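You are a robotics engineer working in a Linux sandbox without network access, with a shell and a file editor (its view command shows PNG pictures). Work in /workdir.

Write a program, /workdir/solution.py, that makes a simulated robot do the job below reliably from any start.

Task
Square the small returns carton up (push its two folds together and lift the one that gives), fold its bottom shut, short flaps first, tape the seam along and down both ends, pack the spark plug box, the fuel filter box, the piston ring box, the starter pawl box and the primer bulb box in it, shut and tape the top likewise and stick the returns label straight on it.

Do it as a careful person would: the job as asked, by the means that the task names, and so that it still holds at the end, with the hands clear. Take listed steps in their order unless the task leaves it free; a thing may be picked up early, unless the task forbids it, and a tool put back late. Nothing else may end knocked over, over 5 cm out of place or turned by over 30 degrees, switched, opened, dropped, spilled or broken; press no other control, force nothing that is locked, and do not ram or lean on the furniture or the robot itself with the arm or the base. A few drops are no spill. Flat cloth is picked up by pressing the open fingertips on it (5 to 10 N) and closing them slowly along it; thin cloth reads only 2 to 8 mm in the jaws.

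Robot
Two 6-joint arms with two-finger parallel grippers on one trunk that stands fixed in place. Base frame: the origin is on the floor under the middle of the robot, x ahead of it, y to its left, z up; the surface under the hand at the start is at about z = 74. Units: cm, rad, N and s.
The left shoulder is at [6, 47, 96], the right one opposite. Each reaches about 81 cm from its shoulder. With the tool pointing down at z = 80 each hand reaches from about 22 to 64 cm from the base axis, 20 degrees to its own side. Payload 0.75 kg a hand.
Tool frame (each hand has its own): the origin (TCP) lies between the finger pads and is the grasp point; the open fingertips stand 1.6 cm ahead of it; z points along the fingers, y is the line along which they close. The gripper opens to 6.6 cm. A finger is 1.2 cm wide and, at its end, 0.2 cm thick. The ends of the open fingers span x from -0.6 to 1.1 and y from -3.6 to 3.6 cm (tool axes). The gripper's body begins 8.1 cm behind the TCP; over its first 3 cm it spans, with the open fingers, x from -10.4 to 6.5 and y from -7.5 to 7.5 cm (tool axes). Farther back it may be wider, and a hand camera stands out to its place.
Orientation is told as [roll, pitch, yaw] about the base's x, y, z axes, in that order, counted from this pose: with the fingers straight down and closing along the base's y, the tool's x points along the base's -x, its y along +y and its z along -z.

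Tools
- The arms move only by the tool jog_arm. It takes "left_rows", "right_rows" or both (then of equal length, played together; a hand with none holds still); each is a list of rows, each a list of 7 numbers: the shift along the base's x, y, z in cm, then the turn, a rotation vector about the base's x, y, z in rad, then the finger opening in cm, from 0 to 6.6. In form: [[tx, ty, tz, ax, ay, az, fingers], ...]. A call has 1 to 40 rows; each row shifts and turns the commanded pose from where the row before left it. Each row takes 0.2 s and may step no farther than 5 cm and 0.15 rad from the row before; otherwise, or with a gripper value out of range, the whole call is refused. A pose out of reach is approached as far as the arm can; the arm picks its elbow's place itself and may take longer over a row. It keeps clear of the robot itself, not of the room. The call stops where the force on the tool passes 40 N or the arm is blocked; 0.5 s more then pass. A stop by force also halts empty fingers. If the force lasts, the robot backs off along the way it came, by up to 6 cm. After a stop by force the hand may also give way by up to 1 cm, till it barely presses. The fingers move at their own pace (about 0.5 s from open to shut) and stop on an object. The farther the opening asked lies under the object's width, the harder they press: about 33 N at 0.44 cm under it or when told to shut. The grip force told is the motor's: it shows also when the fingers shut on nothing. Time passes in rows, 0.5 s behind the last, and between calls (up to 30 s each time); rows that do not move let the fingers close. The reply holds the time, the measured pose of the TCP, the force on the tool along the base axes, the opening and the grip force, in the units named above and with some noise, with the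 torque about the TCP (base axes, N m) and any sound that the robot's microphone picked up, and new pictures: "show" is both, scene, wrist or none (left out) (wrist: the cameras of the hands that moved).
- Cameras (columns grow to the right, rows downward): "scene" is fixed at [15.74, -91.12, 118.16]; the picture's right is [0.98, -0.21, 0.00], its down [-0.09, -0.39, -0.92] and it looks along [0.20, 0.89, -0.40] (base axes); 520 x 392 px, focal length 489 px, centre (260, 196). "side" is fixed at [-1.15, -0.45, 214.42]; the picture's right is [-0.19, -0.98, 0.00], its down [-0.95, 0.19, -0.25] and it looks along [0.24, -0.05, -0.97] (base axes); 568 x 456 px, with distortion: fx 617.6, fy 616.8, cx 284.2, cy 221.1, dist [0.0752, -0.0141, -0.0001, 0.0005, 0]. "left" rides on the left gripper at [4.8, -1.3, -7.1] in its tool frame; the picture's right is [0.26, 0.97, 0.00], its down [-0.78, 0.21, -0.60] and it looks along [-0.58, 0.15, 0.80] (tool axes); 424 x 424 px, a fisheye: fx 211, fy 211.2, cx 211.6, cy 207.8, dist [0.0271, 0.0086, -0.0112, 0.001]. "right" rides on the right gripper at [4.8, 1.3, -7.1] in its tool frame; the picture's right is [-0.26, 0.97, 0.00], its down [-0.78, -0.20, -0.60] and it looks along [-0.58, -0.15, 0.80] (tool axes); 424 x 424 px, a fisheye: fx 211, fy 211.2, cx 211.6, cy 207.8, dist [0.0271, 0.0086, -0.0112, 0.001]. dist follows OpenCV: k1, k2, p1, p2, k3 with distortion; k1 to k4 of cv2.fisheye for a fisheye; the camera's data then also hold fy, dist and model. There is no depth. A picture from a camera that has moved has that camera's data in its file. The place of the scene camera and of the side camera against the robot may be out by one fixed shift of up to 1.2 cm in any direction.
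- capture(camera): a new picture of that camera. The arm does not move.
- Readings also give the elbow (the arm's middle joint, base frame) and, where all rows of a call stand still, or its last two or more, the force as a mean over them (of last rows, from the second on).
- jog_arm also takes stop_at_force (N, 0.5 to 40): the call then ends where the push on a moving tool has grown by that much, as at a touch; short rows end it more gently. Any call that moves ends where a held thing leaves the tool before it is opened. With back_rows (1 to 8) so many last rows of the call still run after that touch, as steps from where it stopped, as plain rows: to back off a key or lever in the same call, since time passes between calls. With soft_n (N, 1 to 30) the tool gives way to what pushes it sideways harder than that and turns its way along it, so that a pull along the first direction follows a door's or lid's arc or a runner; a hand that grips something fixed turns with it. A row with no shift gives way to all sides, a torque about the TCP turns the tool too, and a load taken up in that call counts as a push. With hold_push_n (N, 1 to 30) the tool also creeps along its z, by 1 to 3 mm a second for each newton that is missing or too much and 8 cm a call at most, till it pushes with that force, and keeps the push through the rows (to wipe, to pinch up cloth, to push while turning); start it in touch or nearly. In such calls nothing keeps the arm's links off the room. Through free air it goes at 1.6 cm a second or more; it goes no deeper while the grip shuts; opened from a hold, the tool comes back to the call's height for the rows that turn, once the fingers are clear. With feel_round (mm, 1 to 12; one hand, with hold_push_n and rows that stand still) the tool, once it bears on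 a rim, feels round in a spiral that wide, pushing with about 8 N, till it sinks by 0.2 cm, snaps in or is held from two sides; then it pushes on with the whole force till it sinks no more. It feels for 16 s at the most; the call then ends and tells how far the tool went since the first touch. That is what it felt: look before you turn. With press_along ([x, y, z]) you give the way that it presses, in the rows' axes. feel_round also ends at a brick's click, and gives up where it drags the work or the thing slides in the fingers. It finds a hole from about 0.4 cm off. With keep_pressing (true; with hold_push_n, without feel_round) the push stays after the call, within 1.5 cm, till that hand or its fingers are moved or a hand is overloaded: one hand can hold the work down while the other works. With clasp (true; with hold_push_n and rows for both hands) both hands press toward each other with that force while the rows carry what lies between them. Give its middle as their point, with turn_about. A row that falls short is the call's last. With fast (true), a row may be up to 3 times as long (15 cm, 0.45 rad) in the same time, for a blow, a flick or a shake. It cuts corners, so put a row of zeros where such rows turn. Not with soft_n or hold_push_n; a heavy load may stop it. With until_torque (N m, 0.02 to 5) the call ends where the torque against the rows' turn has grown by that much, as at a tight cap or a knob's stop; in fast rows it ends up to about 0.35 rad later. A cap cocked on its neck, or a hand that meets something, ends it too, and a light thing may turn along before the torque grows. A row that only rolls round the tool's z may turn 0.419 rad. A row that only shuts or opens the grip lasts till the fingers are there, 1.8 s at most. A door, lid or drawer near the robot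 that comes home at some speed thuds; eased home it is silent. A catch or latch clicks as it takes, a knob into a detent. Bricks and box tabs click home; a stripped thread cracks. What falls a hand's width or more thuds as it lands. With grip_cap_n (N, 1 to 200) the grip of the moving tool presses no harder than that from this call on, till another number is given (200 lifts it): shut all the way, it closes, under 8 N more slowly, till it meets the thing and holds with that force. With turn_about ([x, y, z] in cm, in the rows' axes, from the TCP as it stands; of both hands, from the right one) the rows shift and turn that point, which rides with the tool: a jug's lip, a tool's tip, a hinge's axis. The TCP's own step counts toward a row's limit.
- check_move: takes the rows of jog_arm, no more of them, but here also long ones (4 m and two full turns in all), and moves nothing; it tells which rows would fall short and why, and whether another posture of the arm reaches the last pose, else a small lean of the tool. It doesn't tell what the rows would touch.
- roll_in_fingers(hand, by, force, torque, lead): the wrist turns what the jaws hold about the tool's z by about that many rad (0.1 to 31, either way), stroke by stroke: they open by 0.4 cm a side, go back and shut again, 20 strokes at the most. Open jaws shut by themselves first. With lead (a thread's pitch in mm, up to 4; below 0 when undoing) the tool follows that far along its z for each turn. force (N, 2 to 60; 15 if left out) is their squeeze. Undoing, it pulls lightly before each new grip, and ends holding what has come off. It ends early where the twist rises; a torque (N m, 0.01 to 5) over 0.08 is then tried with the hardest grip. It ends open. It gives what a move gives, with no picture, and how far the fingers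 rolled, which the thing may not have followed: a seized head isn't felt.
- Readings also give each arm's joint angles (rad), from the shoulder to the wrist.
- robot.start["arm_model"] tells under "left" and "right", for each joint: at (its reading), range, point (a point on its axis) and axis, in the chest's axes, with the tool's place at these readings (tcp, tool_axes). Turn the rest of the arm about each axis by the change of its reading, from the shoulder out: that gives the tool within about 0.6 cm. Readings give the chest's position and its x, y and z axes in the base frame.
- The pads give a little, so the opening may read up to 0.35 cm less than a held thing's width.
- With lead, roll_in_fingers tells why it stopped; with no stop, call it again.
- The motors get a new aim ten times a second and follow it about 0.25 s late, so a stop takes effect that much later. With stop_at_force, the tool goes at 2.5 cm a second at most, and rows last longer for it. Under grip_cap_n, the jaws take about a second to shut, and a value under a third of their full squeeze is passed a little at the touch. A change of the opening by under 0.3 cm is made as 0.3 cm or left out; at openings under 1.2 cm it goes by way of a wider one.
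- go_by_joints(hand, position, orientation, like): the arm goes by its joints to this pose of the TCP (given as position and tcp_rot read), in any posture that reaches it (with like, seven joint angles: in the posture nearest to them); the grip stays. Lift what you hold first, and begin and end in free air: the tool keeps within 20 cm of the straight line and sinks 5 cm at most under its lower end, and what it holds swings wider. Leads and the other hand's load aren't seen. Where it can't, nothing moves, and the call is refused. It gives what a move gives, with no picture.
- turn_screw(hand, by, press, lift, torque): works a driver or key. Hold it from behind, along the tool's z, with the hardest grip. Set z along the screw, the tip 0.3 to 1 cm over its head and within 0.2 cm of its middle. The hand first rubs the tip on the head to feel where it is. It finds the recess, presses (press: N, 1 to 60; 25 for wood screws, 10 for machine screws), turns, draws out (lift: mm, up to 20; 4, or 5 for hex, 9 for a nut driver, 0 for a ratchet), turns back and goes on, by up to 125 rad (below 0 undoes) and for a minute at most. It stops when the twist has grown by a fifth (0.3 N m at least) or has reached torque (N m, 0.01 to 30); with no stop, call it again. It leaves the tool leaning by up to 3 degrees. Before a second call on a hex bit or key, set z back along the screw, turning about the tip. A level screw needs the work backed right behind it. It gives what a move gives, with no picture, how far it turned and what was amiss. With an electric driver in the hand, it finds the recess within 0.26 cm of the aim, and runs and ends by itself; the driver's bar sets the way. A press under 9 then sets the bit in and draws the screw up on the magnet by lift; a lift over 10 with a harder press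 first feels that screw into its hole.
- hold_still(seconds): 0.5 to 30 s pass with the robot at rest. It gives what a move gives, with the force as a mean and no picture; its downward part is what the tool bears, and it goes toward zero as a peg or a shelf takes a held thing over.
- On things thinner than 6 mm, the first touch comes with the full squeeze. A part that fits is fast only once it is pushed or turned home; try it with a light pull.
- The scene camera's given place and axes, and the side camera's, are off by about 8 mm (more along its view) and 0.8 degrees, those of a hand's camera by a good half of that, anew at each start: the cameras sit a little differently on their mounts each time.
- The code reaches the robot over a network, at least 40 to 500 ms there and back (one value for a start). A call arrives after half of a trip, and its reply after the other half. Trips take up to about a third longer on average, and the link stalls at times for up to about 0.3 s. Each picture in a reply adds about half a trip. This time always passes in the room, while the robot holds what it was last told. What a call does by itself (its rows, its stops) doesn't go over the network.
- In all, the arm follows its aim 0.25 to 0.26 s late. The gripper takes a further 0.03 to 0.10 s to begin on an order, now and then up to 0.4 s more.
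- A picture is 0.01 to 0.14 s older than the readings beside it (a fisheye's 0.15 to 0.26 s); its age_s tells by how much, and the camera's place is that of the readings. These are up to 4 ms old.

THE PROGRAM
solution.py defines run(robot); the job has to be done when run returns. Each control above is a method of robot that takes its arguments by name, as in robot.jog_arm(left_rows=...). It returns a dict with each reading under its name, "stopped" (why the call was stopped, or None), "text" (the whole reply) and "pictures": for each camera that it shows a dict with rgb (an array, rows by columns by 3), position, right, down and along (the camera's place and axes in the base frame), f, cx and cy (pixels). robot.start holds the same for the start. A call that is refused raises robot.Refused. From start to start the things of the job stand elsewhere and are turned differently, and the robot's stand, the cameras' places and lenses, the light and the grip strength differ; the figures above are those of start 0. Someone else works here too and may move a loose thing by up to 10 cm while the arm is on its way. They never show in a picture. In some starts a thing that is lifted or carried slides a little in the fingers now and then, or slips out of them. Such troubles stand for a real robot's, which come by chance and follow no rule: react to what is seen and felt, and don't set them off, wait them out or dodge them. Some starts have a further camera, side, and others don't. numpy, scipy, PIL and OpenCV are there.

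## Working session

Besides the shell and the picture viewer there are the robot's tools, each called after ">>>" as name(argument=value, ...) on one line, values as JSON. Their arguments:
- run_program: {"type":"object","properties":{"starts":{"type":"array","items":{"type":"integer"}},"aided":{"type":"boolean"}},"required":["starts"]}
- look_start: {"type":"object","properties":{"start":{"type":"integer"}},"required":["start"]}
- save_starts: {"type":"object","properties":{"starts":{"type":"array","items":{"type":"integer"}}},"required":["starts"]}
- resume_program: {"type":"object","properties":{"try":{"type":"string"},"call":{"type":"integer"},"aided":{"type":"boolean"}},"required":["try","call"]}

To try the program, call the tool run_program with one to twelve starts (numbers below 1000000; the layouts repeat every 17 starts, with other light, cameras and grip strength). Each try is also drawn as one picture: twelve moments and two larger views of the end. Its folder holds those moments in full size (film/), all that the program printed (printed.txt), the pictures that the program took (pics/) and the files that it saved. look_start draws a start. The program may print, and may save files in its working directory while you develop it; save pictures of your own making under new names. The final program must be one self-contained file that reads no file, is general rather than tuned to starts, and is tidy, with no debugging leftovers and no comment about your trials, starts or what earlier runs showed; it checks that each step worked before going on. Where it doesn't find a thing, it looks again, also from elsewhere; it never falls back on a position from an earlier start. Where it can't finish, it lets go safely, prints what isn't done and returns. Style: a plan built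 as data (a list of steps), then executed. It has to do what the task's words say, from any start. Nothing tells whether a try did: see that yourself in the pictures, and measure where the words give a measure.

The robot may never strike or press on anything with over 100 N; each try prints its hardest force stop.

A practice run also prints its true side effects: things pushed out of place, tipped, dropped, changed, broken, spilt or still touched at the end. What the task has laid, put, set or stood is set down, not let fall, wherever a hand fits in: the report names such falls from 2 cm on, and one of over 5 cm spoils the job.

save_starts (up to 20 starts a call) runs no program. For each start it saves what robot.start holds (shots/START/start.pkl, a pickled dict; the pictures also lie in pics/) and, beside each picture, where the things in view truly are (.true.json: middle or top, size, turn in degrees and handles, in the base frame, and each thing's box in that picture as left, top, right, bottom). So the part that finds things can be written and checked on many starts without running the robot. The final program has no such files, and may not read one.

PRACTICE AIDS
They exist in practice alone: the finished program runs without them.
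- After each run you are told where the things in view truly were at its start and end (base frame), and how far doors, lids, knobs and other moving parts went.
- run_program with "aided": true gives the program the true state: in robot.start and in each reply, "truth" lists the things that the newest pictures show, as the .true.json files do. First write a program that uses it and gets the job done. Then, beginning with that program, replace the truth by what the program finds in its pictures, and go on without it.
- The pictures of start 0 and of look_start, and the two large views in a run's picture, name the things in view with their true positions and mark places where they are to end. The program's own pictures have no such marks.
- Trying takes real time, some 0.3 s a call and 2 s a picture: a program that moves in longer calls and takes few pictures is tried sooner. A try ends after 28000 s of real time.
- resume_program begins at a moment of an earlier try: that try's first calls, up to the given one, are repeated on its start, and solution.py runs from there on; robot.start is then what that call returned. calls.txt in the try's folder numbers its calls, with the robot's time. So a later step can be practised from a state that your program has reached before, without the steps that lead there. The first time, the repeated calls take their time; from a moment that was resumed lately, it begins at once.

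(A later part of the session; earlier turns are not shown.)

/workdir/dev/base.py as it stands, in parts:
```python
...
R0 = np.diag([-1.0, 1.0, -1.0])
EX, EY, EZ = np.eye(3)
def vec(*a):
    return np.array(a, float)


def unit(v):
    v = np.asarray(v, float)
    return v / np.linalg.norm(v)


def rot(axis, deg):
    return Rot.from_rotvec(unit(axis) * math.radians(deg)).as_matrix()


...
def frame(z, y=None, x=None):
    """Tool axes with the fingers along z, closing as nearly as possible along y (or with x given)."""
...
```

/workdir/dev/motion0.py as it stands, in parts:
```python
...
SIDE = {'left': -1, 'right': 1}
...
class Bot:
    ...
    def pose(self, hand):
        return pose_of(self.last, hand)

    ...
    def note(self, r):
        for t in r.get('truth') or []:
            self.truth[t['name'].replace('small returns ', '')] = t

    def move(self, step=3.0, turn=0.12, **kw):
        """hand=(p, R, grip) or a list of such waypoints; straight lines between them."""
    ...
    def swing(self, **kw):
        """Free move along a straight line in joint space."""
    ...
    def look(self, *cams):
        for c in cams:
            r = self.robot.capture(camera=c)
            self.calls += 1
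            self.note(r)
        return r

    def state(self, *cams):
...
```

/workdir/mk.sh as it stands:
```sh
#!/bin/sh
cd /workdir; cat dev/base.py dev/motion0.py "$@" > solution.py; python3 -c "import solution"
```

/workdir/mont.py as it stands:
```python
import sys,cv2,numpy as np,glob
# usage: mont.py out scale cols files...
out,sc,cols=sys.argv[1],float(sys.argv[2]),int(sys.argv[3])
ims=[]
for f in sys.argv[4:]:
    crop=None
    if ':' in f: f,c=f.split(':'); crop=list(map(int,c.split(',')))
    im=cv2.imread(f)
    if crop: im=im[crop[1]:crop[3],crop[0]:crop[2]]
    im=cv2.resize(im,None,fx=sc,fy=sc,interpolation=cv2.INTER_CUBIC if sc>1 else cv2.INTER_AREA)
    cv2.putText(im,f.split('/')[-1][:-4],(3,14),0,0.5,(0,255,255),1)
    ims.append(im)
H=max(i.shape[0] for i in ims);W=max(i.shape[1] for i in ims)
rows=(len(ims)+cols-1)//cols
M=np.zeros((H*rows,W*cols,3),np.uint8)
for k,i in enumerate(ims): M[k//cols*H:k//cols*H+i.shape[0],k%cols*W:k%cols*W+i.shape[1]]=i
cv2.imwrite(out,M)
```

View /workdir/view/a.png

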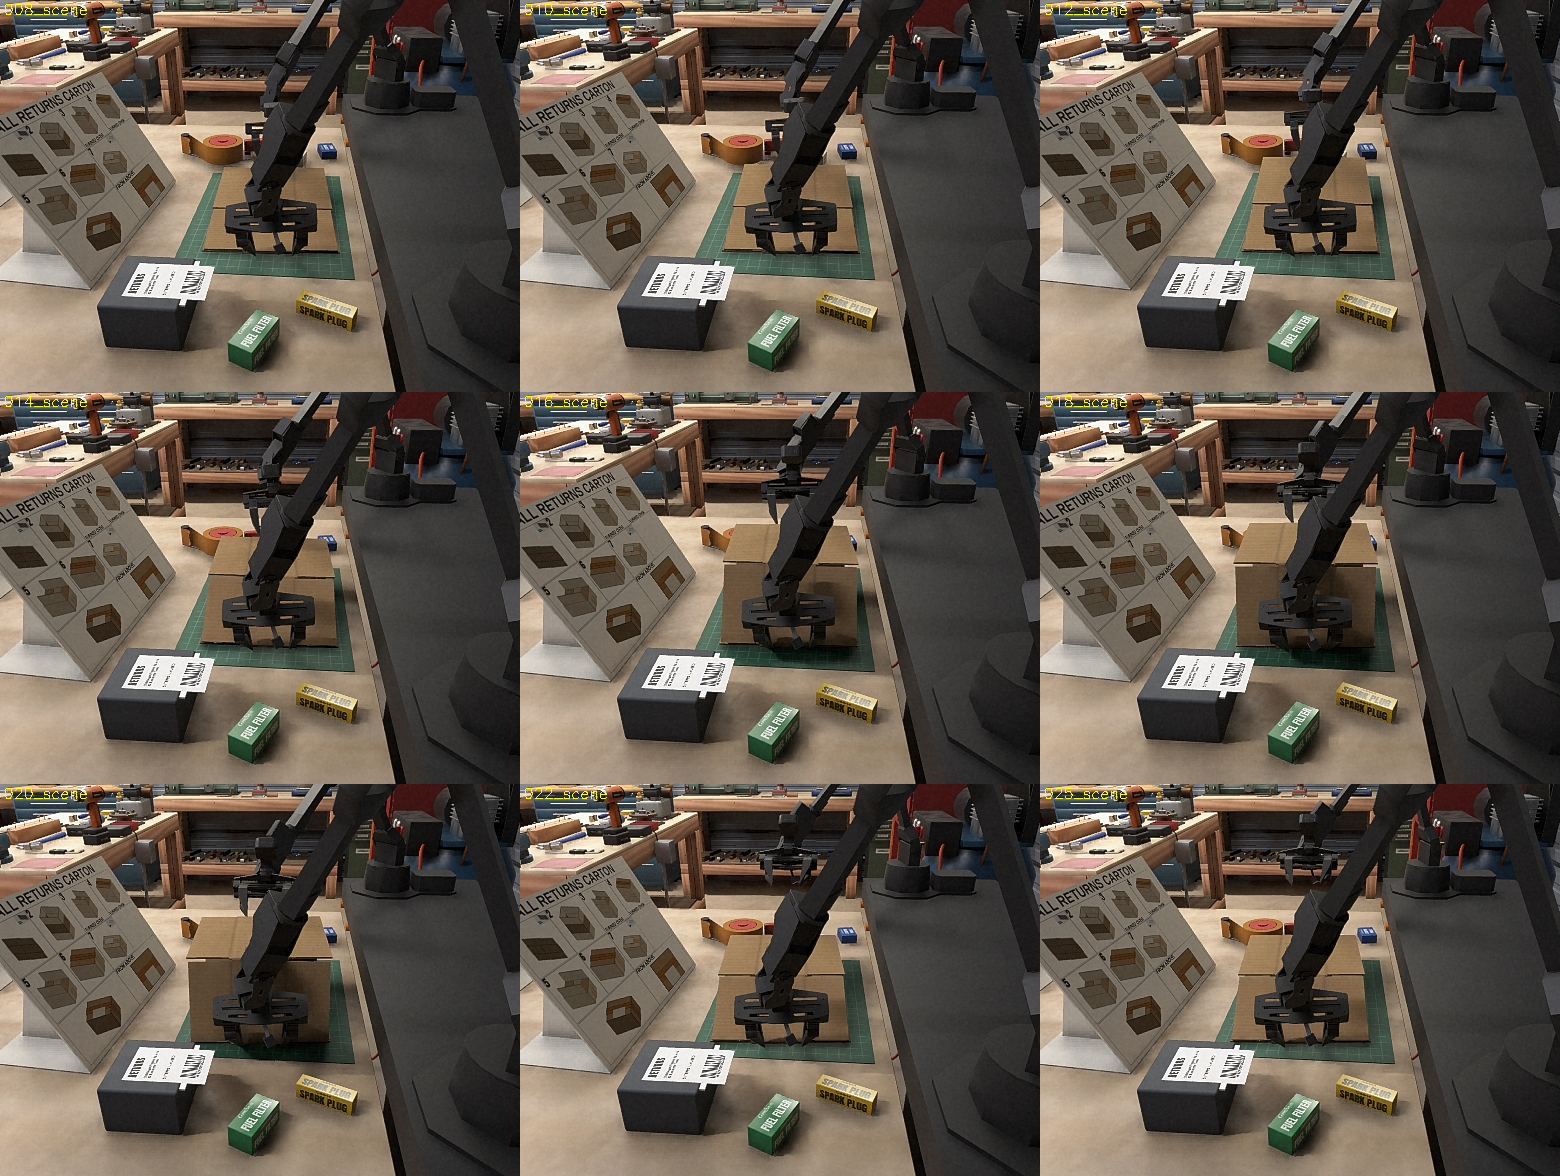

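```bash
cd /workdir && cat > dev/util.py <<'E'

def look_at(hand, cam, target, down):
    """Tool pose that puts the hand's camera at cam, looking at target."""
    s = SIDE[hand]
    c = vec(4.8, 1.3 * s, -7.1)
    along = unit(vec(-0.58, -0.15 * s, 0.80)); right = vec(-0.26 * s, 0.97, 0)
    right = unit(right - along * (right @ along))
    A = unit(np.array(target, float) - cam); D = unit(np.array(down, float) - A * (A @ down))
    R = np.column_stack([np.cross(D, A), D, A]) @ np.column_stack([right, np.cross(along, right), along]).T
    return np.array(cam, float) - R @ c, R

def sind(a): return math.sin(math.radians(a))
def cosd(a): return math.cos(math.radians(a))
def hdir(a): return vec(cosd(a), sind(a), 0)
E
cat > dev/e3.py <<'E'

def run(robot):
    b = Bot(robot); b.note(robot.start)
    C, yaw = vec(53.4, -31.1, 76.9), 10
    G = rot(EZ, yaw)
    gp = vec(-6.5, -1.7, -0.3)
    pitch = 20
    Rg = rot(EY, -pitch) @ R0       # tool in gun frame
    p, R = C + G @ gp, G @ Rg
    b.swing(right=(p + 10 * EZ, R, 5), left=(vec(40, 15, 95), R0, 6.6), settle=2, show='wrist')
    b.move(right=(p + 4 * EZ,), settle=2, show='wrist')
    b.move(right=(p,), step=1, settle=2, show='wrist')
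    b.move(right=(p, R, 0), settle=4, show='wrist')
    b.move(right=(p + 10 * EZ,), step=1, settle=2, show='both')
    b.state('scene')
    print(b.truth.get('red tape gun'))
    roller = vec(14.2, -5.1, 0)
    def gun(at, travel, lean):
        u = -EZ * cosd(lean) - travel * sind(lean)
        v = -travel * cosd(lean) + EZ * sind(lean)
        Gn = np.column_stack([u, v, np.cross(u, v)])
        return at + Gn @ (gp - roller), Gn @ Rg
    tr = hdir(170)
    s0 = vec(60, -33, 75.15)
    b.move(right=(p + 24 * EZ,))
    b.swing(right=(*gun(s0 + 8 * EZ, tr, 35), 0), left=(*look_at('left', vec(42, -2, 90), vec(55, -33, 76), EZ), 6.6), settle=2, show='both')
    b.state('scene'); print(b.truth.get('red tape gun'))
    b.move(right=gun(s0 + 2 * EZ, tr, 35), step=1, settle=2); b.state('scene'); print(b.truth.get('red tape gun'))
    b.move(right=gun(s0 - 0.5 * EZ, tr, 35), step=0.5, settle=2, show='both')
    for k in (2, 6, 12):
        b.move(right=gun(s0 - 0.5 * EZ + k * tr, tr, 35), step=0.5, settle=2, show='both')
        print(b.truth.get('red tape gun'))
E
./mk.sh dev/util.py dev/e3.py
```

```text
(no output)
```

>>> run_program(starts=[0], aided=true)

```text
start 0: the program ran to its end; ended at 29 s after 15 calls; force stops 0; side effects: rt gun is still touched; picture: runs/004_start0/film.png
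truly, at the start (base frame, cm): spark plug box middle [31.5, 33.1, 75.3], turned 164.0 degrees; small returns carton inside top [40.7, 3.6, 82.0], turned -96.0 degrees; fuel filter box middle [41.8, 29.2, 75.7], turned -172.0 degrees; piston ring box middle [31.1, -32.0, 75.0], turned -162.0 degrees; starter pawl box middle [32.7, -45.3, 75.2], turned -3.0 degrees; primer bulb box middle [44.4, -26.8, 75.6], turned -94.0 degrees; returns label middle [57.4, 33.2, 81.5], turned -53.0 degrees; small returns carton left bottom flap middle [37.0, 7.5, 75.0], turned to 0.0 degrees (shut 90.0, open 0.0); small returns carton back bottom flap middle [34.8, -10.9, 75.3], turned to 0.0 degrees (shut 90.0, open 0.0); small returns carton left wall middle [45.4, 6.7, 75.0], turned to 2.0 degrees (shut 90.0, open 0.0); small returns carton right bottom flap middle [34.8, -14.4, 74.6], turned to -0.0 degrees (shut 90.0, open 0.0); small returns carton front bottom flap middle [36.2, 4.0, 74.4], turned to 0.0 degrees (shut 90.0, open 0.0); small returns carton back wall middle [43.6, -11.8, 75.3], turned to 178.0 degrees (shut 90.0, open 0.0); small returns carton right wall middle [43.3, -15.3, 74.6], turned to 2.0 degrees (shut 90.0, open 0.0); small returns carton left top flap middle [53.9, 5.8, 75.0], turned to 0.0 degrees (shut 90.0, open 0.0); label feeder middle [59.5, 34.8, 77.7], turned -53.0 degrees
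truly, at the end (base frame, cm): spark plug box middle [31.5, 33.1, 75.3], turned 164.0 degrees; small returns carton inside top [40.4, 9.4, 82.1], turned -127.0 degrees; fuel filter box middle [41.8, 29.2, 75.7], turned -172.0 degrees; piston ring box middle [31.1, -32.0, 75.0], turned -162.0 degrees; starter pawl box middle [32.7, -45.3, 75.2], turned -3.0 degrees; primer bulb box middle [44.4, -26.8, 75.6], turned -94.0 degrees; returns label middle [57.4, 33.2, 81.5], turned -53.0 degrees; red tape gun middle [42.4, -24.1, 88.0], turned 53.0 degrees; small returns carton back top flap middle [42.1, -10.5, 75.3], turned to 0.5 degrees (shut 90.0, open 0.0); small returns carton right top flap middle [39.7, -13.1, 74.6], turned to -0.1 degrees (shut 90.0, open 0.0); small returns carton back wall middle [35.0, -5.2, 75.3], turned to 178.0 degrees (shut 90.0, open 0.0); small returns carton front top flap middle [51.1, 1.5, 74.4], turned to 0.0 degrees (shut 90.0, open 0.0); small returns carton right wall middle [32.9, -8.1, 74.6], turned to 2.0 degrees (shut 90.0, open 0.0); small returns carton left top flap middle [52.9, 4.5, 75.0], turned to 0.0 degrees (shut 90.0, open 0.0); small returns carton left wall middle [46.1, 9.6, 75.0], turned to 2.0 degrees (shut 90.0, open 0.0); small returns carton back bottom flap middle [27.9, 0.1, 75.3], turned to 0.0 degrees (shut 90.0, open 0.0)
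truly, parts that move: small returns carton left bottom flap turns from 90 (shut) to 0 (open) degrees: 0 at the start, 0 to 0 on the way, 0 at the end; small returns carton back bottom flap turns from 90 (shut) to 0 (open) degrees: 0 at the start, 0 to 0 on the way, 0 at the end; small returns carton left wall turns from 90 (shut) to 0 (open) degrees: 2 at the start, 2 to 2 on the way, 2 at the end; small returns carton right bottom flap turns from 90 (shut) to 0 (open) degrees: -0 at the start, -0 to -0 on the way, -0 at the end; small returns carton front bottom flap turns from 90 (shut) to 0 (open) degrees: 0 at the start, 0 to 0 on the way, 0 at the end; small returns carton back wall turns from 90 (shut) to 0 (open) degrees: 178 at the start, 178 to 178 on the way, 178 at the end; small returns carton right wall turns from 90 (shut) to 0 (open) degrees: 2 at the start, 2 to 2 on the way, 2 at the end; small returns carton left top flap turns from 90 (shut) to 0 (open) degrees: 0 at the start, 0 to 0 on the way, 0 at the end
 0 0] F [0.2, 0.7, 1.3] o 5.01 0.0 
#4 t8 r [ 47.3 -33.9  76.6] e [-0.1 -0.2  0.7] re [1 0 0] F [0.4, -0.6, 7.7] o 2.18 33.0 
#5 t11 r [ 47.3 -33.9  86.6] e [-1.  -0.5 -1.5] re [0 3 0] F [-0.4, 0.0, -7.9] o 2.17 32.6 
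   STATE btf=0; bw=178; fbf=0; carton inside [40.7, 3.6, 82.0] yaw -96.0 tilt None; lbf=0; lw=2; rbf=0; rtf=0; rw=2; red tape gun [52.2, -30.9, 82.1] yaw 9.0 tilt 22
{'name': 'red tape gun', 'centre': [52.2, -30.9, 82.1], 'size': [30.7, 12.5, 5.8], 'yaw': 9.0, 'tilt': 22, 'foot_top_z': [73.7, 90.4], 'handles': [[43.9, -34.0, 85.5]]}
#7 t13 r [ 47.3 -33.9 100.6] e [-0.5 -0.3 -1.8] re [0 3 0] F [0.8, 0.5, -6.3] o 2.17 33.1 
#8 t17 l [45.1 -9.3 86.4] e [-0.1  0.5 -0.4] re [0 1 0] F [-3.4, 6.8, 0.6] o 6.6 0.1 
#8 t17 r [ 51.1 -31.1 102.1] e [-0.1 -0.1 -0.1] re [-1  1 -1] F [0.4, 0.3, -2.2] o 2.17 33.0 
   STATE bbf=0; btf=0; bw=178; ftf=0; carton inside [40.7, 3.6, 82.0] yaw -96.0 tilt None; lw=2; rbf=0; rtf=0; rw=2; red tape gun [55.0, -26.3, 96.8] yaw 49.0 tilt 123
{'name': 'red tape gun', 'centre': [55.0, -26.3, 96.8], 'size': [30.7, 12.5, 5.8], 'yaw': 49.0, 'tilt': 123, 'foot_top_z': [81.8, 111.7], 'handles': [[48.9, -31.4, 102.1]]}
#10 t19 r [ 51.1 -31.1  96.1] e [-0.3 -0.2  0. ] re [-1  1 -1] F [1.4, 0.4, -1.0] o 2.17 33.6 
   STATE bbf=0; btf=0; bw=178; ftf=0; carton inside [40.7, 3.6, 82.0] yaw -96.0 tilt None; lw=2; rbf=0; rtf=0; rw=2; red tape gun [54.4, -26.3, 90.8] yaw 50.0 tilt 123
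{'name': 'red tape gun', 'centre': [54.4, -26.3, 90.8], 'size': [30.7, 12.5, 5.8], 'yaw': 50.0, 'tilt': 123, 'foot_top_z': [75.9, 105.8], 'handles': [[48.5, -31.4, 96.2]]}
#12 t21 r [ 51.1 -31.1  93.6] e [-0.2 -0.2  0.1] re [-1  1 -1] F [0.9, -0.1, -2.1] o 2.17 33.3 
#13 t23 r [ 49.1 -30.8  93.6] e [ 0.2 -0.3 -0.4] re [ 0  2 -2] F [5.1, -0.5, -1.8] o 2.17 32.9 
{'name': 'red tape gun', 'centre': [52.7, -25.9, 88.0], 'size': [30.7, 12.5, 5.8], 'yaw': 51.0, 'tilt': 125, 'foot_top_z': [73.2, 102.7], 'handles': [[46.8, -31.2, 93.2]]}
#14 t26 r [ 45.2 -30.1  93.6] e [ 0.1 -0.2 -0.4] re [ 0  2 -1] F [4.3, -1.5, -3.7] o 2.17 32.9 
{'name': 'red tape gun', 'centre': [48.5, -25.1, 88.0], 'size': [30.7, 12.5, 5.8], 'yaw': 52.0, 'tilt': 125, 'foot_top_z': [73.2, 102.7], 'handles': [[42.7, -30.5, 93.2]]}
#15 t29 r [ 39.3 -29.   93.6] e [-0.  -0.3 -0.3] re [ 0  2 -1] F [3.8, -0.5, -6.6] o 2.17 33.2 
{'name': 'red tape gun', 'centre': [42.4, -24.1, 88.0], 'size': [30.7, 12.5, 5.8], 'yaw': 53.0, 'tilt': 125, 'foot_top_z': [73.2, 102.8], 'handles': [[36.6, -29.5, 93.3]]}
```

```bash
cd /workdir; P=runs/004_start0/pics; ls $P/*.png | xargs -n1 basename | tr '\n' ' '; python3 mont.py view/a.png 1 3 $P/003_right.png $P/004_right.png $P/005_right.png $P/005_scene.png $P/008_scene.png $P/008_left.png $P/012_scene.png $P/015_scene.png $P/015_right.png
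```

```text
000_left.png 000_right.png 000_scene.png 000_side.png 001_left.png 001_right.png 002_right.png 003_right.png 005_right.png 006_right.png 006_scene.png 007_scene.png 009_left.png 009_right.png 009_scene.png 010_scene.png 012_scene.png 013_right.png 013_scene.png 014_right.png 014_scene.png 015_right.png 015_scene.png 016_right.png 016_scene.png [ WARN:0@0.015] global loadsave.cpp:275 findDecoder imread_('runs/004_start0/pics/004_right.png'): can't open/read file: check file path/integrity
Traceback (most recent call last):
  File "/workdir/mont.py", line 10, in <module>
    im=cv2.resize(im,None,fx=sc,fy=sc,interpolation=cv2.INTER_CUBIC if sc>1 else cv2.INTER_AREA)
cv2.error: OpenCV(4.12.0) /io/opencv/modules/imgproc/src/resize.cpp:4208: error: (-215:Assertion failed) !ssize.empty() in function 'resize'
```

View /workdir/view/a.png

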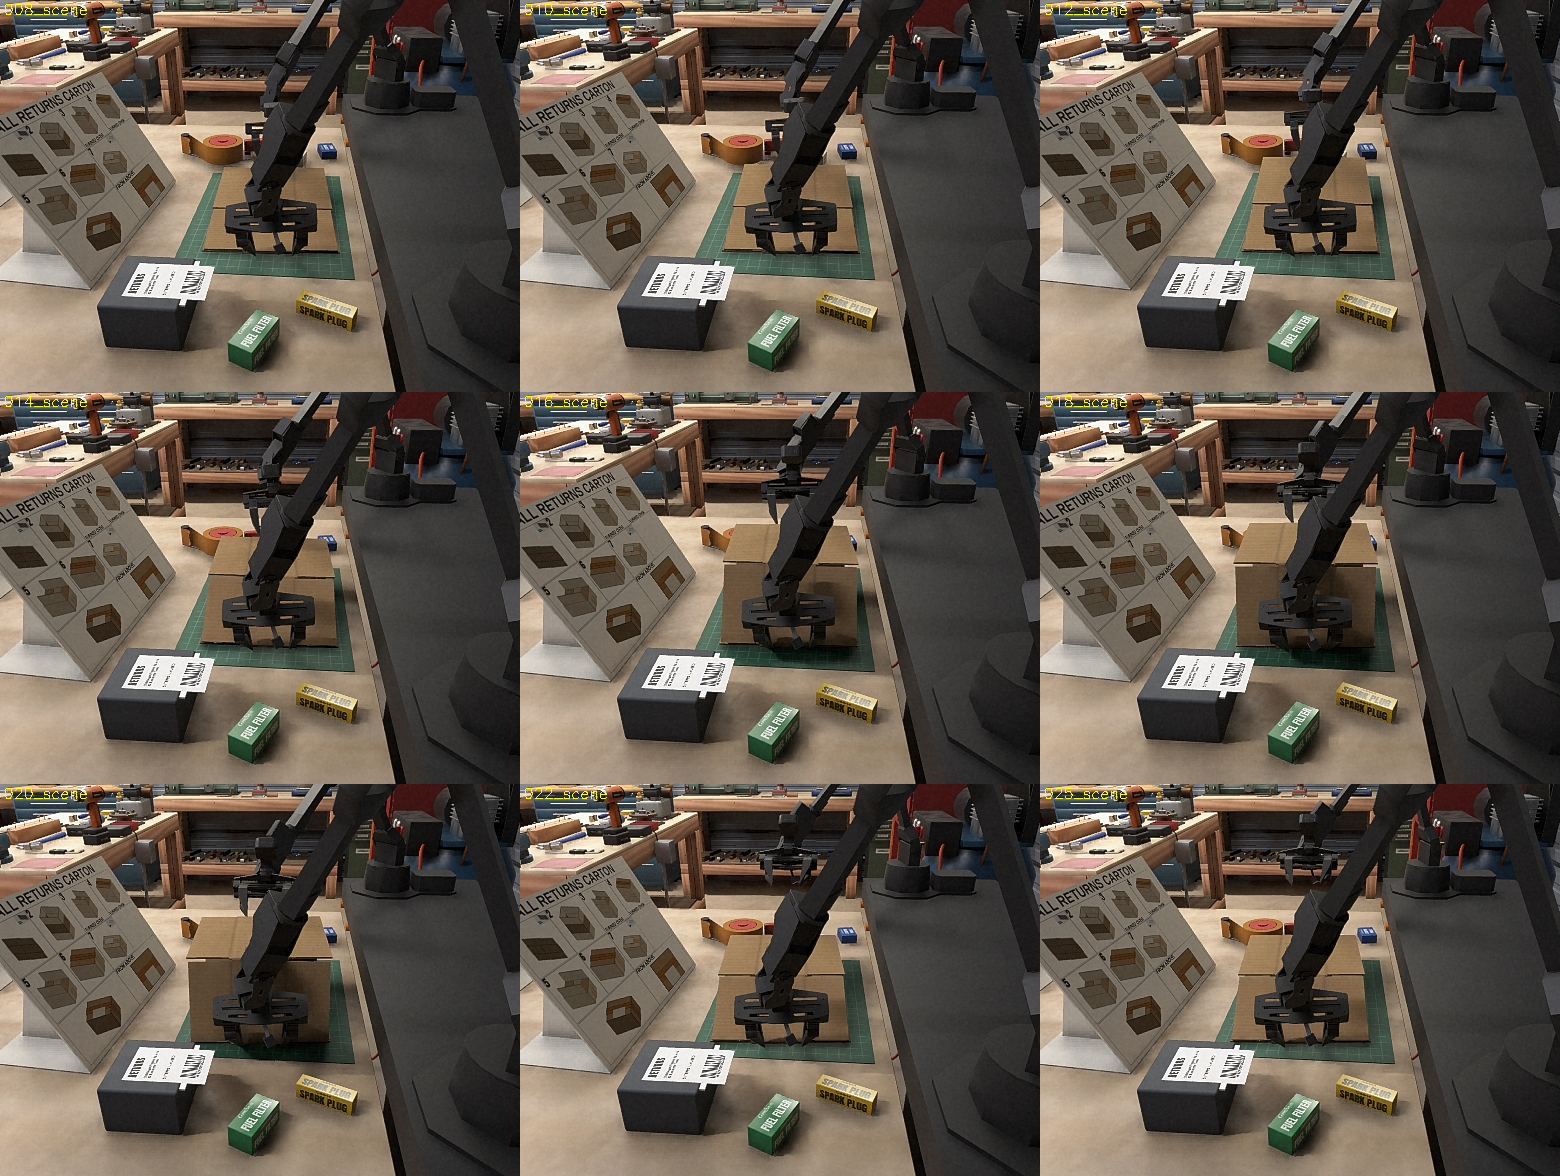

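```bash
cd /workdir; rm view/a.png; P=runs/004_start0/pics; python3 mont.py view/a.png 0.9 3 $P/003_right.png $P/005_right.png $P/006_right.png $P/006_scene.png $P/009_scene.png $P/009_left.png $P/013_scene.png $P/016_scene.png $P/016_right.png
```

```text
(no output)
```

View /workdir/view/a.png

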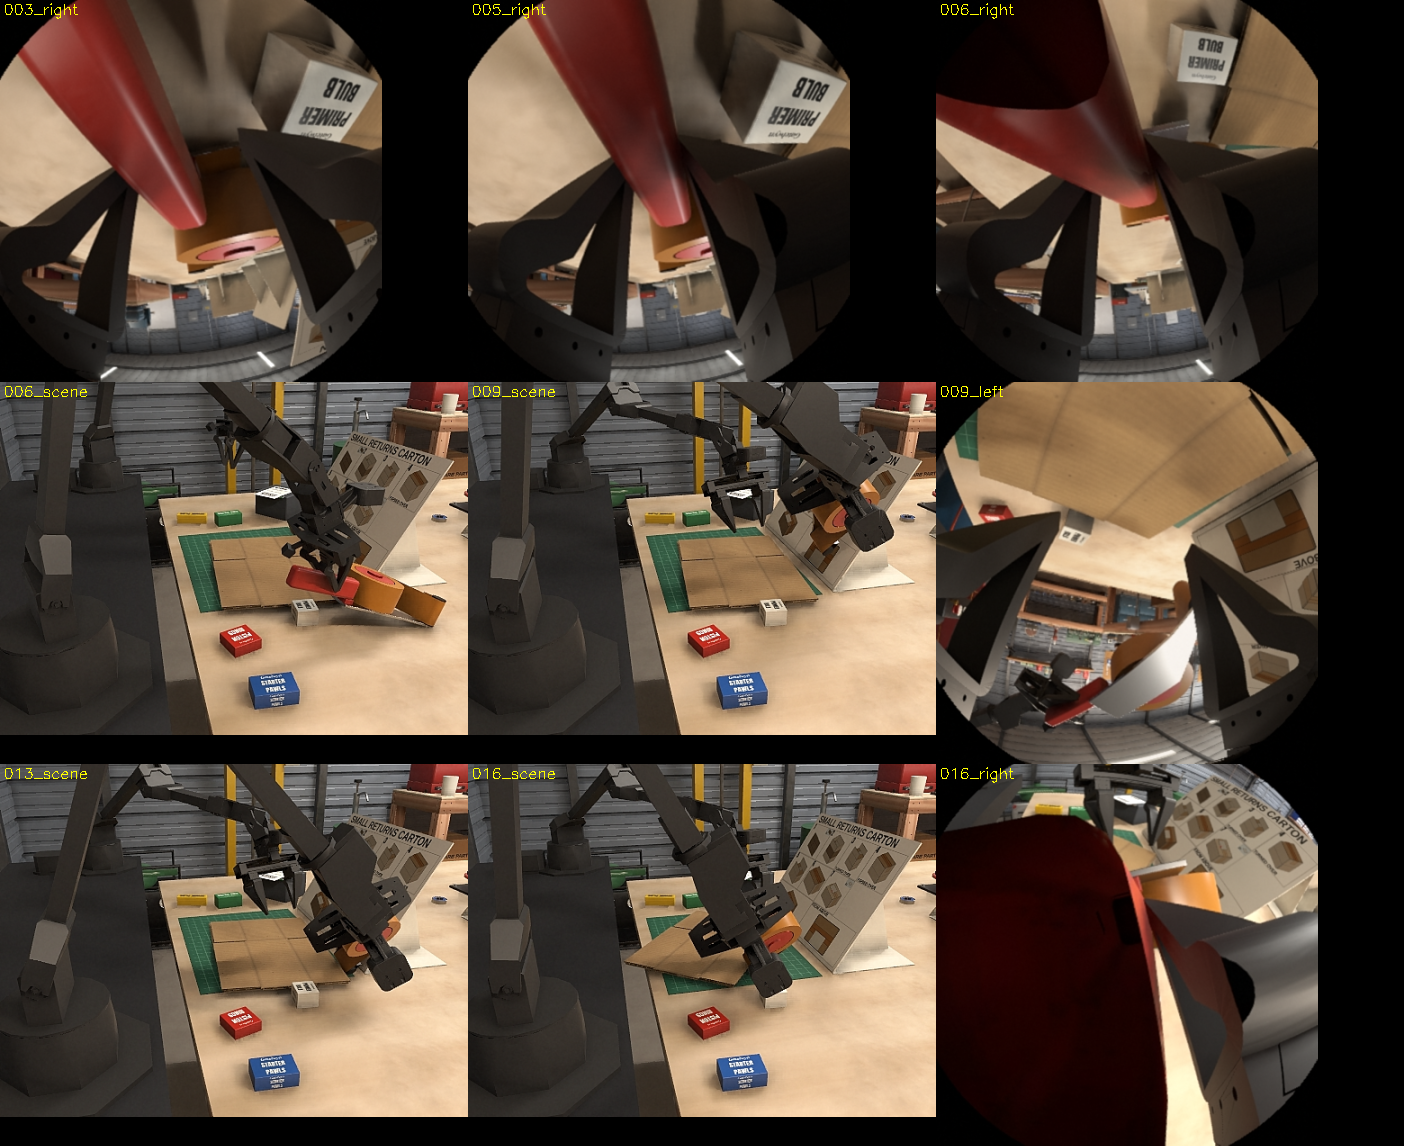

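```bash
cd /workdir && cat >> dev/util.py <<'E'

from scipy.optimize import least_squares
def true_gun(t, prior):
    """centre and axes of the gun from its truth entry"""
    c = np.array(t['centre'], float); h = np.array(t['handles'][0], float)
    def res(x):
        G = Rot.from_rotvec(x).as_matrix() @ prior
        yaw = (math.degrees(math.atan2(G[1, 0], G[0, 0])) - t['yaw'] + 180) % 360 - 180
        return [*((c + G @ vec(-9.34, -1.70, 0) - h) / 0.05), (math.degrees(math.acos(np.clip(G[2, 2], -1, 1))) - t['tilt']) / 0.3,
                yaw / 0.3 * math.hypot(G[0, 0], G[1, 0]), *(x / 0.5)]
    x = least_squares(res, vec(0.01, 0.01, 0.01)).x
    return c, Rot.from_rotvec(x).as_matrix() @ prior
ROLLER = vec(14.2, -5.1, 0)
def gun_axes(travel, lean):
    u = -EZ * cosd(lean) - travel * sind(lean)
    v = -travel * cosd(lean) + EZ * sind(lean)
    return np.column_stack([u, v, np.cross(u, v)])
E
cat > dev/e4.py <<'E'

def run(robot):
    b = Bot(robot); b.note(robot.start)
    C, yaw = vec(53.4, -31.1, 76.9), 10
    G = rot(EZ, yaw)
    gp = vec(-6.3, -1.7, -0.9)
    Rg = rot(EY, -35) @ R0       # tool in gun frame
    p, R = C + G @ gp, G @ Rg
    b.swing(right=(p + 10 * EZ, R, 5), left=(vec(40, 15, 95), R0, 6.6))
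    b.move(right=(p + 4 * EZ,))
    b.move(right=(p,), step=1, settle=2, show='wrist')
    b.move(right=(p, R, 0), settle=4)
    hold = {}
    def gun(at, travel, lean):
        Gn = gun_axes(travel, lean)
        Rt = Gn @ hold['R'].T
        return at - Rt @ hold['p'], Rt
    def measure(*cams):
        b.truth = {}
        b.look(*(cams or ('scene',)))
        if 'red tape gun' not in b.truth: b.look('side')
        q, S = b.pose('right')
        c, Gt = true_gun(b.truth['red tape gun'], S @ hold.get('R', Rg.T))
        hold['R'], hold['p'] = S.T @ Gt, S.T @ (c + Gt @ ROLLER - q)
        print('   roller', (c + Gt @ ROLLER).round(1), 'in tool', hold['p'].round(1), 'rot', Rot.from_matrix(R0 @ hold['R']).as_euler('xyz', degrees=True).round(1), 'carton', b.truth.get('carton inside'))
    measure()
    b.move(right=(p + 5 * EZ,), step=1, settle=2); measure()
    b.move(right=(p + 16 * EZ,), step=1.5, settle=2); measure('scene', 'right')
    tr = hdir(174)
    s0 = vec(52, -13, 75.5 + 1.15)
    RL = frame(vec(0, -0.4, -1), x=vec(0, 1, 0))
    b.swing(right=(*gun(s0 + 8 * EZ, tr, 35), 0), left=(vec(44, 5, 82), RL, 6.6), settle=2); measure()
    b.move(left=(vec(44, 5, 75.5),), right=gun(s0 + 2 * EZ, tr, 35), step=1, settle=2); measure('left')
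    b.move(right=gun(s0 - 0.5 * EZ, tr, 35), step=0.5, settle=2); measure('left')
    s1 = gun(s0 - 0.5 * EZ, tr, 35)
    for k in (2, 6, 12):
        b.move(right=(s1[0] + k * tr,), step=0.5, settle=2); measure('left')
    b.move(right=(s1[0] + 13 * tr + 4 * EZ,), step=0.5, settle=2); measure('left', 'scene')
E
./mk.sh dev/util.py dev/e4.py
```

```text
(no output)
```

>>> run_program(starts=[0], aided=true)

```text
start 0: the program crashed; ended at 16 s after 13 calls; force stops 2, the hardest at 41 N; side effects: none; picture: runs/005_start0/film.png
truly, at the start (base frame, cm): spark plug box middle [31.5, 33.1, 75.3], turned 164.0 degrees; small returns carton inside top [40.7, 3.6, 82.0], turned -96.0 degrees; fuel filter box middle [41.8, 29.2, 75.7], turned -172.0 degrees; piston ring box middle [31.1, -32.0, 75.0], turned -162.0 degrees; starter pawl box middle [32.7, -45.3, 75.2], turned -3.0 degrees; primer bulb box middle [44.4, -26.8, 75.6], turned -94.0 degrees; returns label middle [57.4, 33.2, 81.5], turned -53.0 degrees; small returns carton left bottom flap middle [37.0, 7.5, 75.0], turned to 0.0 degrees (shut 90.0, open 0.0); small returns carton back bottom flap middle [34.8, -10.9, 75.3], turned to 0.0 degrees (shut 90.0, open 0.0); small returns carton left wall middle [45.4, 6.7, 75.0], turned to 2.0 degrees (shut 90.0, open 0.0); small returns carton right bottom flap middle [34.8, -14.4, 74.6], turned to -0.0 degrees (shut 90.0, open 0.0); small returns carton front bottom flap middle [36.2, 4.0, 74.4], turned to 0.0 degrees (shut 90.0, open 0.0); small returns carton back wall middle [43.6, -11.8, 75.3], turned to 178.0 degrees (shut 90.0, open 0.0); small returns carton right wall middle [43.3, -15.3, 74.6], turned to 2.0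 degrees (shut 90.0, open 0.0); small returns carton left top flap middle [53.9, 5.8, 75.0], turned to 0.0 degrees (shut 90.0, open 0.0); label feeder middle [59.5, 34.8, 77.7], turned -53.0 degrees
truly, at the end (base frame, cm): spark plug box middle [31.5, 33.1, 75.3], turned 164.0 degrees; small returns carton inside top [40.7, 3.6, 82.0], turned -96.0 degrees; fuel filter box middle [41.8, 29.2, 75.7], turned -172.0 degrees; piston ring box middle [31.1, -32.0, 75.0], turned -162.0 degrees; starter pawl box middle [32.7, -45.3, 75.2], turned -3.0 degrees; primer bulb box middle [36.7, -29.6, 75.6], turned -96.0 degrees; returns label middle [57.4, 33.2, 81.5], turned -53.0 degrees; small returns carton left wall middle [45.4, 6.7, 75.0], turned to 2.0 degrees (shut 90.0, open 0.0); small returns carton left bottom flap middle [37.0, 7.5, 75.0], turned to 0.0 degrees (shut 90.0, open 0.0); small returns carton front bottom flap middle [36.2, 4.0, 74.4], turned to 0.0 degrees (shut 90.0, open 0.0); small returns carton left top flap middle [53.9, 5.8, 75.0], turned to 0.0 degrees (shut 90.0, open 0.0); small returns carton front top flap middle [53.9, 2.3, 74.4], turned to 0.0 degrees (shut 90.0, open 0.0); small returns carton back wall middle [43.6, -11.8, 75.3], turned to 178.0 degrees (shut 90.0, open 0.0); small returns carton back bottom flap middle [34.8, -10.9, 75.3], turned to 0.0 degrees (shut 90.0, open 0.0); small returns carton back top flap middle [52.5, -12.6, 75.3], turned to 0.0 degrees (shut 90.0, open 0.0); small returns carton right wall middle [43.3, -15.3, 74.6], turned to 2.0 degrees (shut 90.0, open 0.0)
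truly, parts that move: small returns carton left bottom flap turns from 90 (shut) to 0 (open) degrees: 0 at the start, 0 to 0 on the way, 0 at the end; small returns carton back bottom flap turns from 90 (shut) to 0 (open) degrees: 0 at the start, 0 to 0 on the way, 0 at the end; small returns carton left wall turns from 90 (shut) to 0 (open) degrees: 2 at the start, 2 to 2 on the way, 2 at the end; small returns carton right bottom flap turns from 90 (shut) to 0 (open) degrees: -0 at the start, -0 to -0 on the way, -0 at the end; small returns carton front bottom flap turns from 90 (shut) to 0 (open) degrees: 0 at the start, 0 to 0 on the way, 0 at the end; small returns carton back wall turns from 90 (shut) to 0 (open) degrees: 178 at the start, 178 to 178 on the way, 178 at the end; small returns carton right wall turns from 90 (shut) to 0 (open) degrees: 2 at the start, 2 to 2 on the way, 2 at the end; small returns carton left top flap turns from 90 (shut) to 0 (open) degrees: 0 at the start, 0 to 0 on the way, 0 at the end
 tool passed its limit at 41 N (the readings are from after the stop); the commanded pose is now the measured one
    stops so far: 1, the hardest at 41 N | stopped in row 6 (right hand): the force on the tool passed its limit at 41 N (the readings are from after the stop); the commanded pose is now the measured one
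#4 t8 r [ 47.5 -33.9  76. ] e [2.1 0.4 4.6] re [ 2 -7  0] F [1.8, 0.9, 3.8] o 0.0 0.0 stopped in row 4 (right hand): the force on the tool passed its limit at 40 N (the readings are from after the stop); the commanded pose is now the measured one
    stops so far: 2, the hardest at 41 N | stopped in row 4 (right hand): the force on the tool passed its limit at 40 N (the readings are from after the stop); the commanded pose is now the measured one
   roller [ 69.8 -34.9  78.7] in tool [-13.4  -4.9  14.5] rot [ -7.5  35.  -12. ] carton {'name': 'small returns carton inside', 'top': [40.7, 3.6, 82.0], 'size': [20.8, 13.8], 'yaw': -96.0}
#6 t9 r [ 47.5 -33.9  81. ] e [ 0.3 -0.1  0. ] re [0 0 0] F [5.6, 1.3, -0.2] o 0.0 0.1 
    stops so far: 2, the hardest at 41 N
   roller [ 68.2 -35.4  76.9] in tool [-12.1  -4.9  16.3] rot [ -9.1  40.9 -13. ] carton {'name': 'small returns carton inside', 'top': [40.7, 3.6, 82.0], 'size': [20.8, 13.8], 'yaw': -96.0}
#8 t12 r [ 47.5 -33.9  92. ] e [-0.3 -0.3 -1. ] re [0 1 0] F [0.0, -1.0, -2.7] o 0.0 0.0 
    stops so far: 2, the hardest at 41 N
   roller [ 68.2 -35.4  76.9] in tool [-6.5 -4.8 24. ] rot [ -8.4  39.5 -12.5] carton {'name': 'small returns carton inside', 'top': [40.7, 3.6, 82.0], 'size': [20.8, 13.8], 'yaw': -96.0}
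#11 t16 l [44.  5. 82.] e [-0.5  0.6  0.6] re [ 0  1 -1] F [-3.5, 2.6, 1.8] o 6.6 0.1 
#11 t16 r [ 39.6 -25.9 102.6] e [ 0.5 -0.  -0.1] re [-1  2 -1] F [4.1, 1.1, 0.0] o 0.0 0.1 
    stops so far: 2, the hardest at 41 N
Traceback (most recent call last):
  File "solution.py", line 343, in run
    b.swing(right=(*gun(s0 + 8 * EZ, tr, 35), 0), left=(vec(44, 5, 82), RL, 6.6), settle=2); measure()
                                                                                             ~~~~~~~^^
  File "solution.py", line 334, in measure
    c, Gt = true_gun(b.truth['red tape gun'], S @ hold.get('R', Rg.T))
                     ~~~~~~~^^^^^^^^^^^^^^^^
KeyError: 'red tape gun'
```

```bash
cd /workdir; head -4 runs/005_start0/printed.txt | cut -c1-120; rm view/a.png; P=runs/005_start0/pics; ls $P/*.png | xargs -n1 basename | tr '\n' ' '; python3 mont.py view/a.png 2 3 $P/003_right.png:60,0,400,300 runs/004_start0/pics/006_scene.png:240,100,520,320 $P/005_scene.png:240,100,520,320
```

```text
#1 t3 l [40. 15. 95.] e [-0.3  0.4  0.2] re [0 0 0] F [-4.0, 3.4, -0.5] o 6.6 0.1 
#1 t3 r [ 47.5 -33.9  86. ] e [-0.3 -0.1 -0.5] re [0 2 0] F [4.1, 1.8, -1.3] o 5.01 0.0 
WARN right [ 47.5 -33.9  80. ] margin 0.85 [ 0.35  0.28  2.21 -1.12  0.11  1.27] [ 0.35  0.37  2.22 -2.    0.11  2.15]
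#2 t5 r [ 47.5 -33.9  80. ] e [ 0.  -0.2  0.9] re [1 0 0] F [0.1, -1.1, 1.9] o 4.99 0.1 
000_left.png 000_right.png 000_scene.png 000_side.png 003_right.png 006_scene.png 008_scene.png 010_scene.png 011_right.png 013_scene.png 014_side.png [ WARN:0@0.026] global loadsave.cpp:275 findDecoder imread_('runs/005_start0/pics/005_scene.png'): can't open/read file: check file path/integrity
Traceback (most recent call last):
  File "/workdir/mont.py", line 9, in <module>
    if crop: im=im[crop[1]:crop[3],crop[0]:crop[2]]
                ~~^^^^^^^^^^^^^^^^^^^^^^^^^^^^^^^^^
TypeError: 'NoneType' object is not subscriptable
```

View /workdir/view/a.png

```text
The path /workdir/view/a.png does not exist. Please provide a valid path.
```

```bash
cd /workdir; cat > mont.py <<'E'
import sys,cv2,numpy as np,glob,os
# usage: mont.py run scale cols item...   item = name[:x0,y0,x1,y1]; name like 006_scene or glob; -> view/a.png
run,sc,cols=sys.argv[1],float(sys.argv[2]),int(sys.argv[3])
d=glob.glob(f'/workdir/runs/{int(run):03d}_*')[0]
ims=[]
for it in sys.argv[4:]:
    crop=None;sl=None
    if ':' in it: it,c=it.split(':'); crop=list(map(int,c.split(',')))
    if '@' in it: it,sl=it.split('@')
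    fs=sorted(glob.glob(it+'.png' if it.startswith('/') else f'{d}/{it}.png' if '/' in it else f'{d}/pics/{it}.png'))
    if sl: fs=eval('fs['+sl.replace('~',':')+']'); fs=[fs] if isinstance(fs,str) else fs
    if not fs: print('missing',it)
    for f in fs:
        im=cv2.imread(f)
        if crop: im=im[crop[1]:crop[3],crop[0]:crop[2]]
        im=cv2.resize(im,None,fx=sc,fy=sc,interpolation=cv2.INTER_CUBIC if sc>1 else cv2.INTER_AREA)
        cv2.putText(im,f.split('/')[-1][:-4],(3,14),0,0.5,(0,255,255),1)
        ims.append(im)
H=max(i.shape[0] for i in ims);W=max(i.shape[1] for i in ims)
rows=(len(ims)+cols-1)//cols
M=np.zeros((H*rows,W*min(cols,len(ims)),3),np.uint8)
for k,i in enumerate(ims): M[k//cols*H:k//cols*H+i.shape[0],k%cols*W:k%cols*W+i.shape[1]]=i
cv2.imwrite('/workdir/view/a.png',M); print(M.shape)
E
python3 mont.py 5 1.8 3 003_right:80,0,380,240 /workdir/runs/004_start0/pics/006_scene:240,100,520,320 006_scene:240,100,520,320
```

```text
(432, 1620, 3)
```

View /workdir/view/a.png

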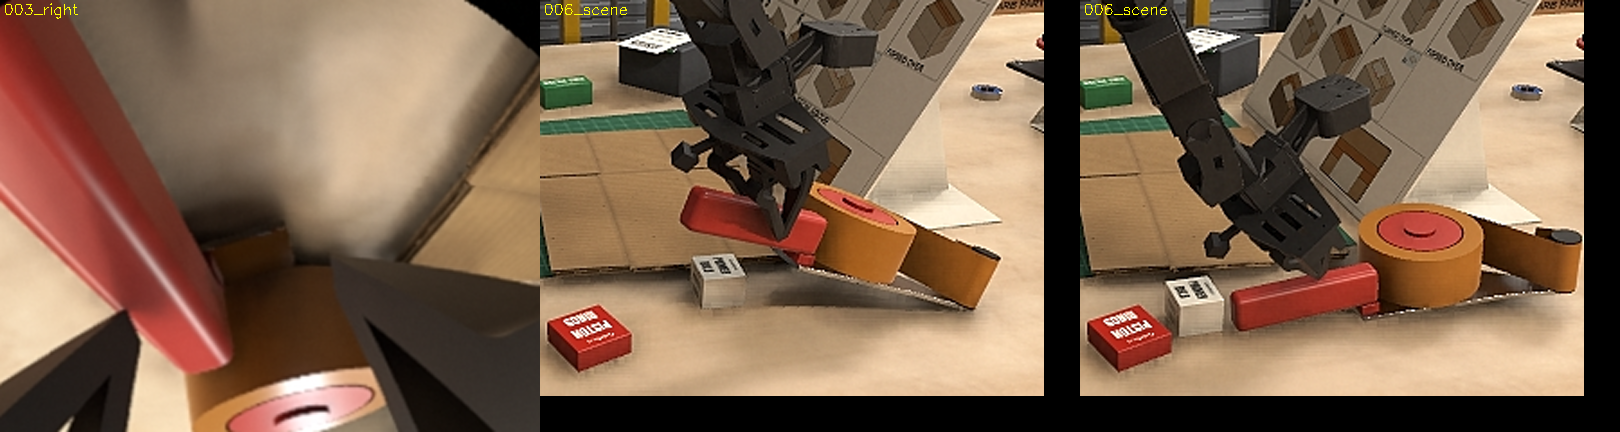

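```bash
cd /workdir && python3 - <<'E'
s=open('dev/e4.py').read()
s=s.replace("Rg = rot(EY, -35) @ R0","Rg = rot(EY, -10) @ R0")
s=s.replace("""    b.move(right=(p + 4 * EZ,))
    b.move(right=(p,), step=1, settle=2, show='wrist')
""","""    b.move(right=(p + 5 * EZ,), settle=1, show='wrist')
    t = b.truth['red tape gun']; print(t)
    G = rot(EZ, t['yaw']); p, R = np.array(t['centre']) + G @ gp, G @ Rg
    b.move(right=(p + 4 * EZ, R))
    b.move(right=(p - 0.5 * EZ,), step=1, settle=2, show='wrist')
    p = p - 0.5 * EZ
""").replace("(p + 10 * EZ, R, 5)","(p + 10 * EZ, R, 6)")
open('dev/e4.py','w').write(s)
E
./mk.sh dev/util.py dev/e4.py
```

```text
(no output)
```

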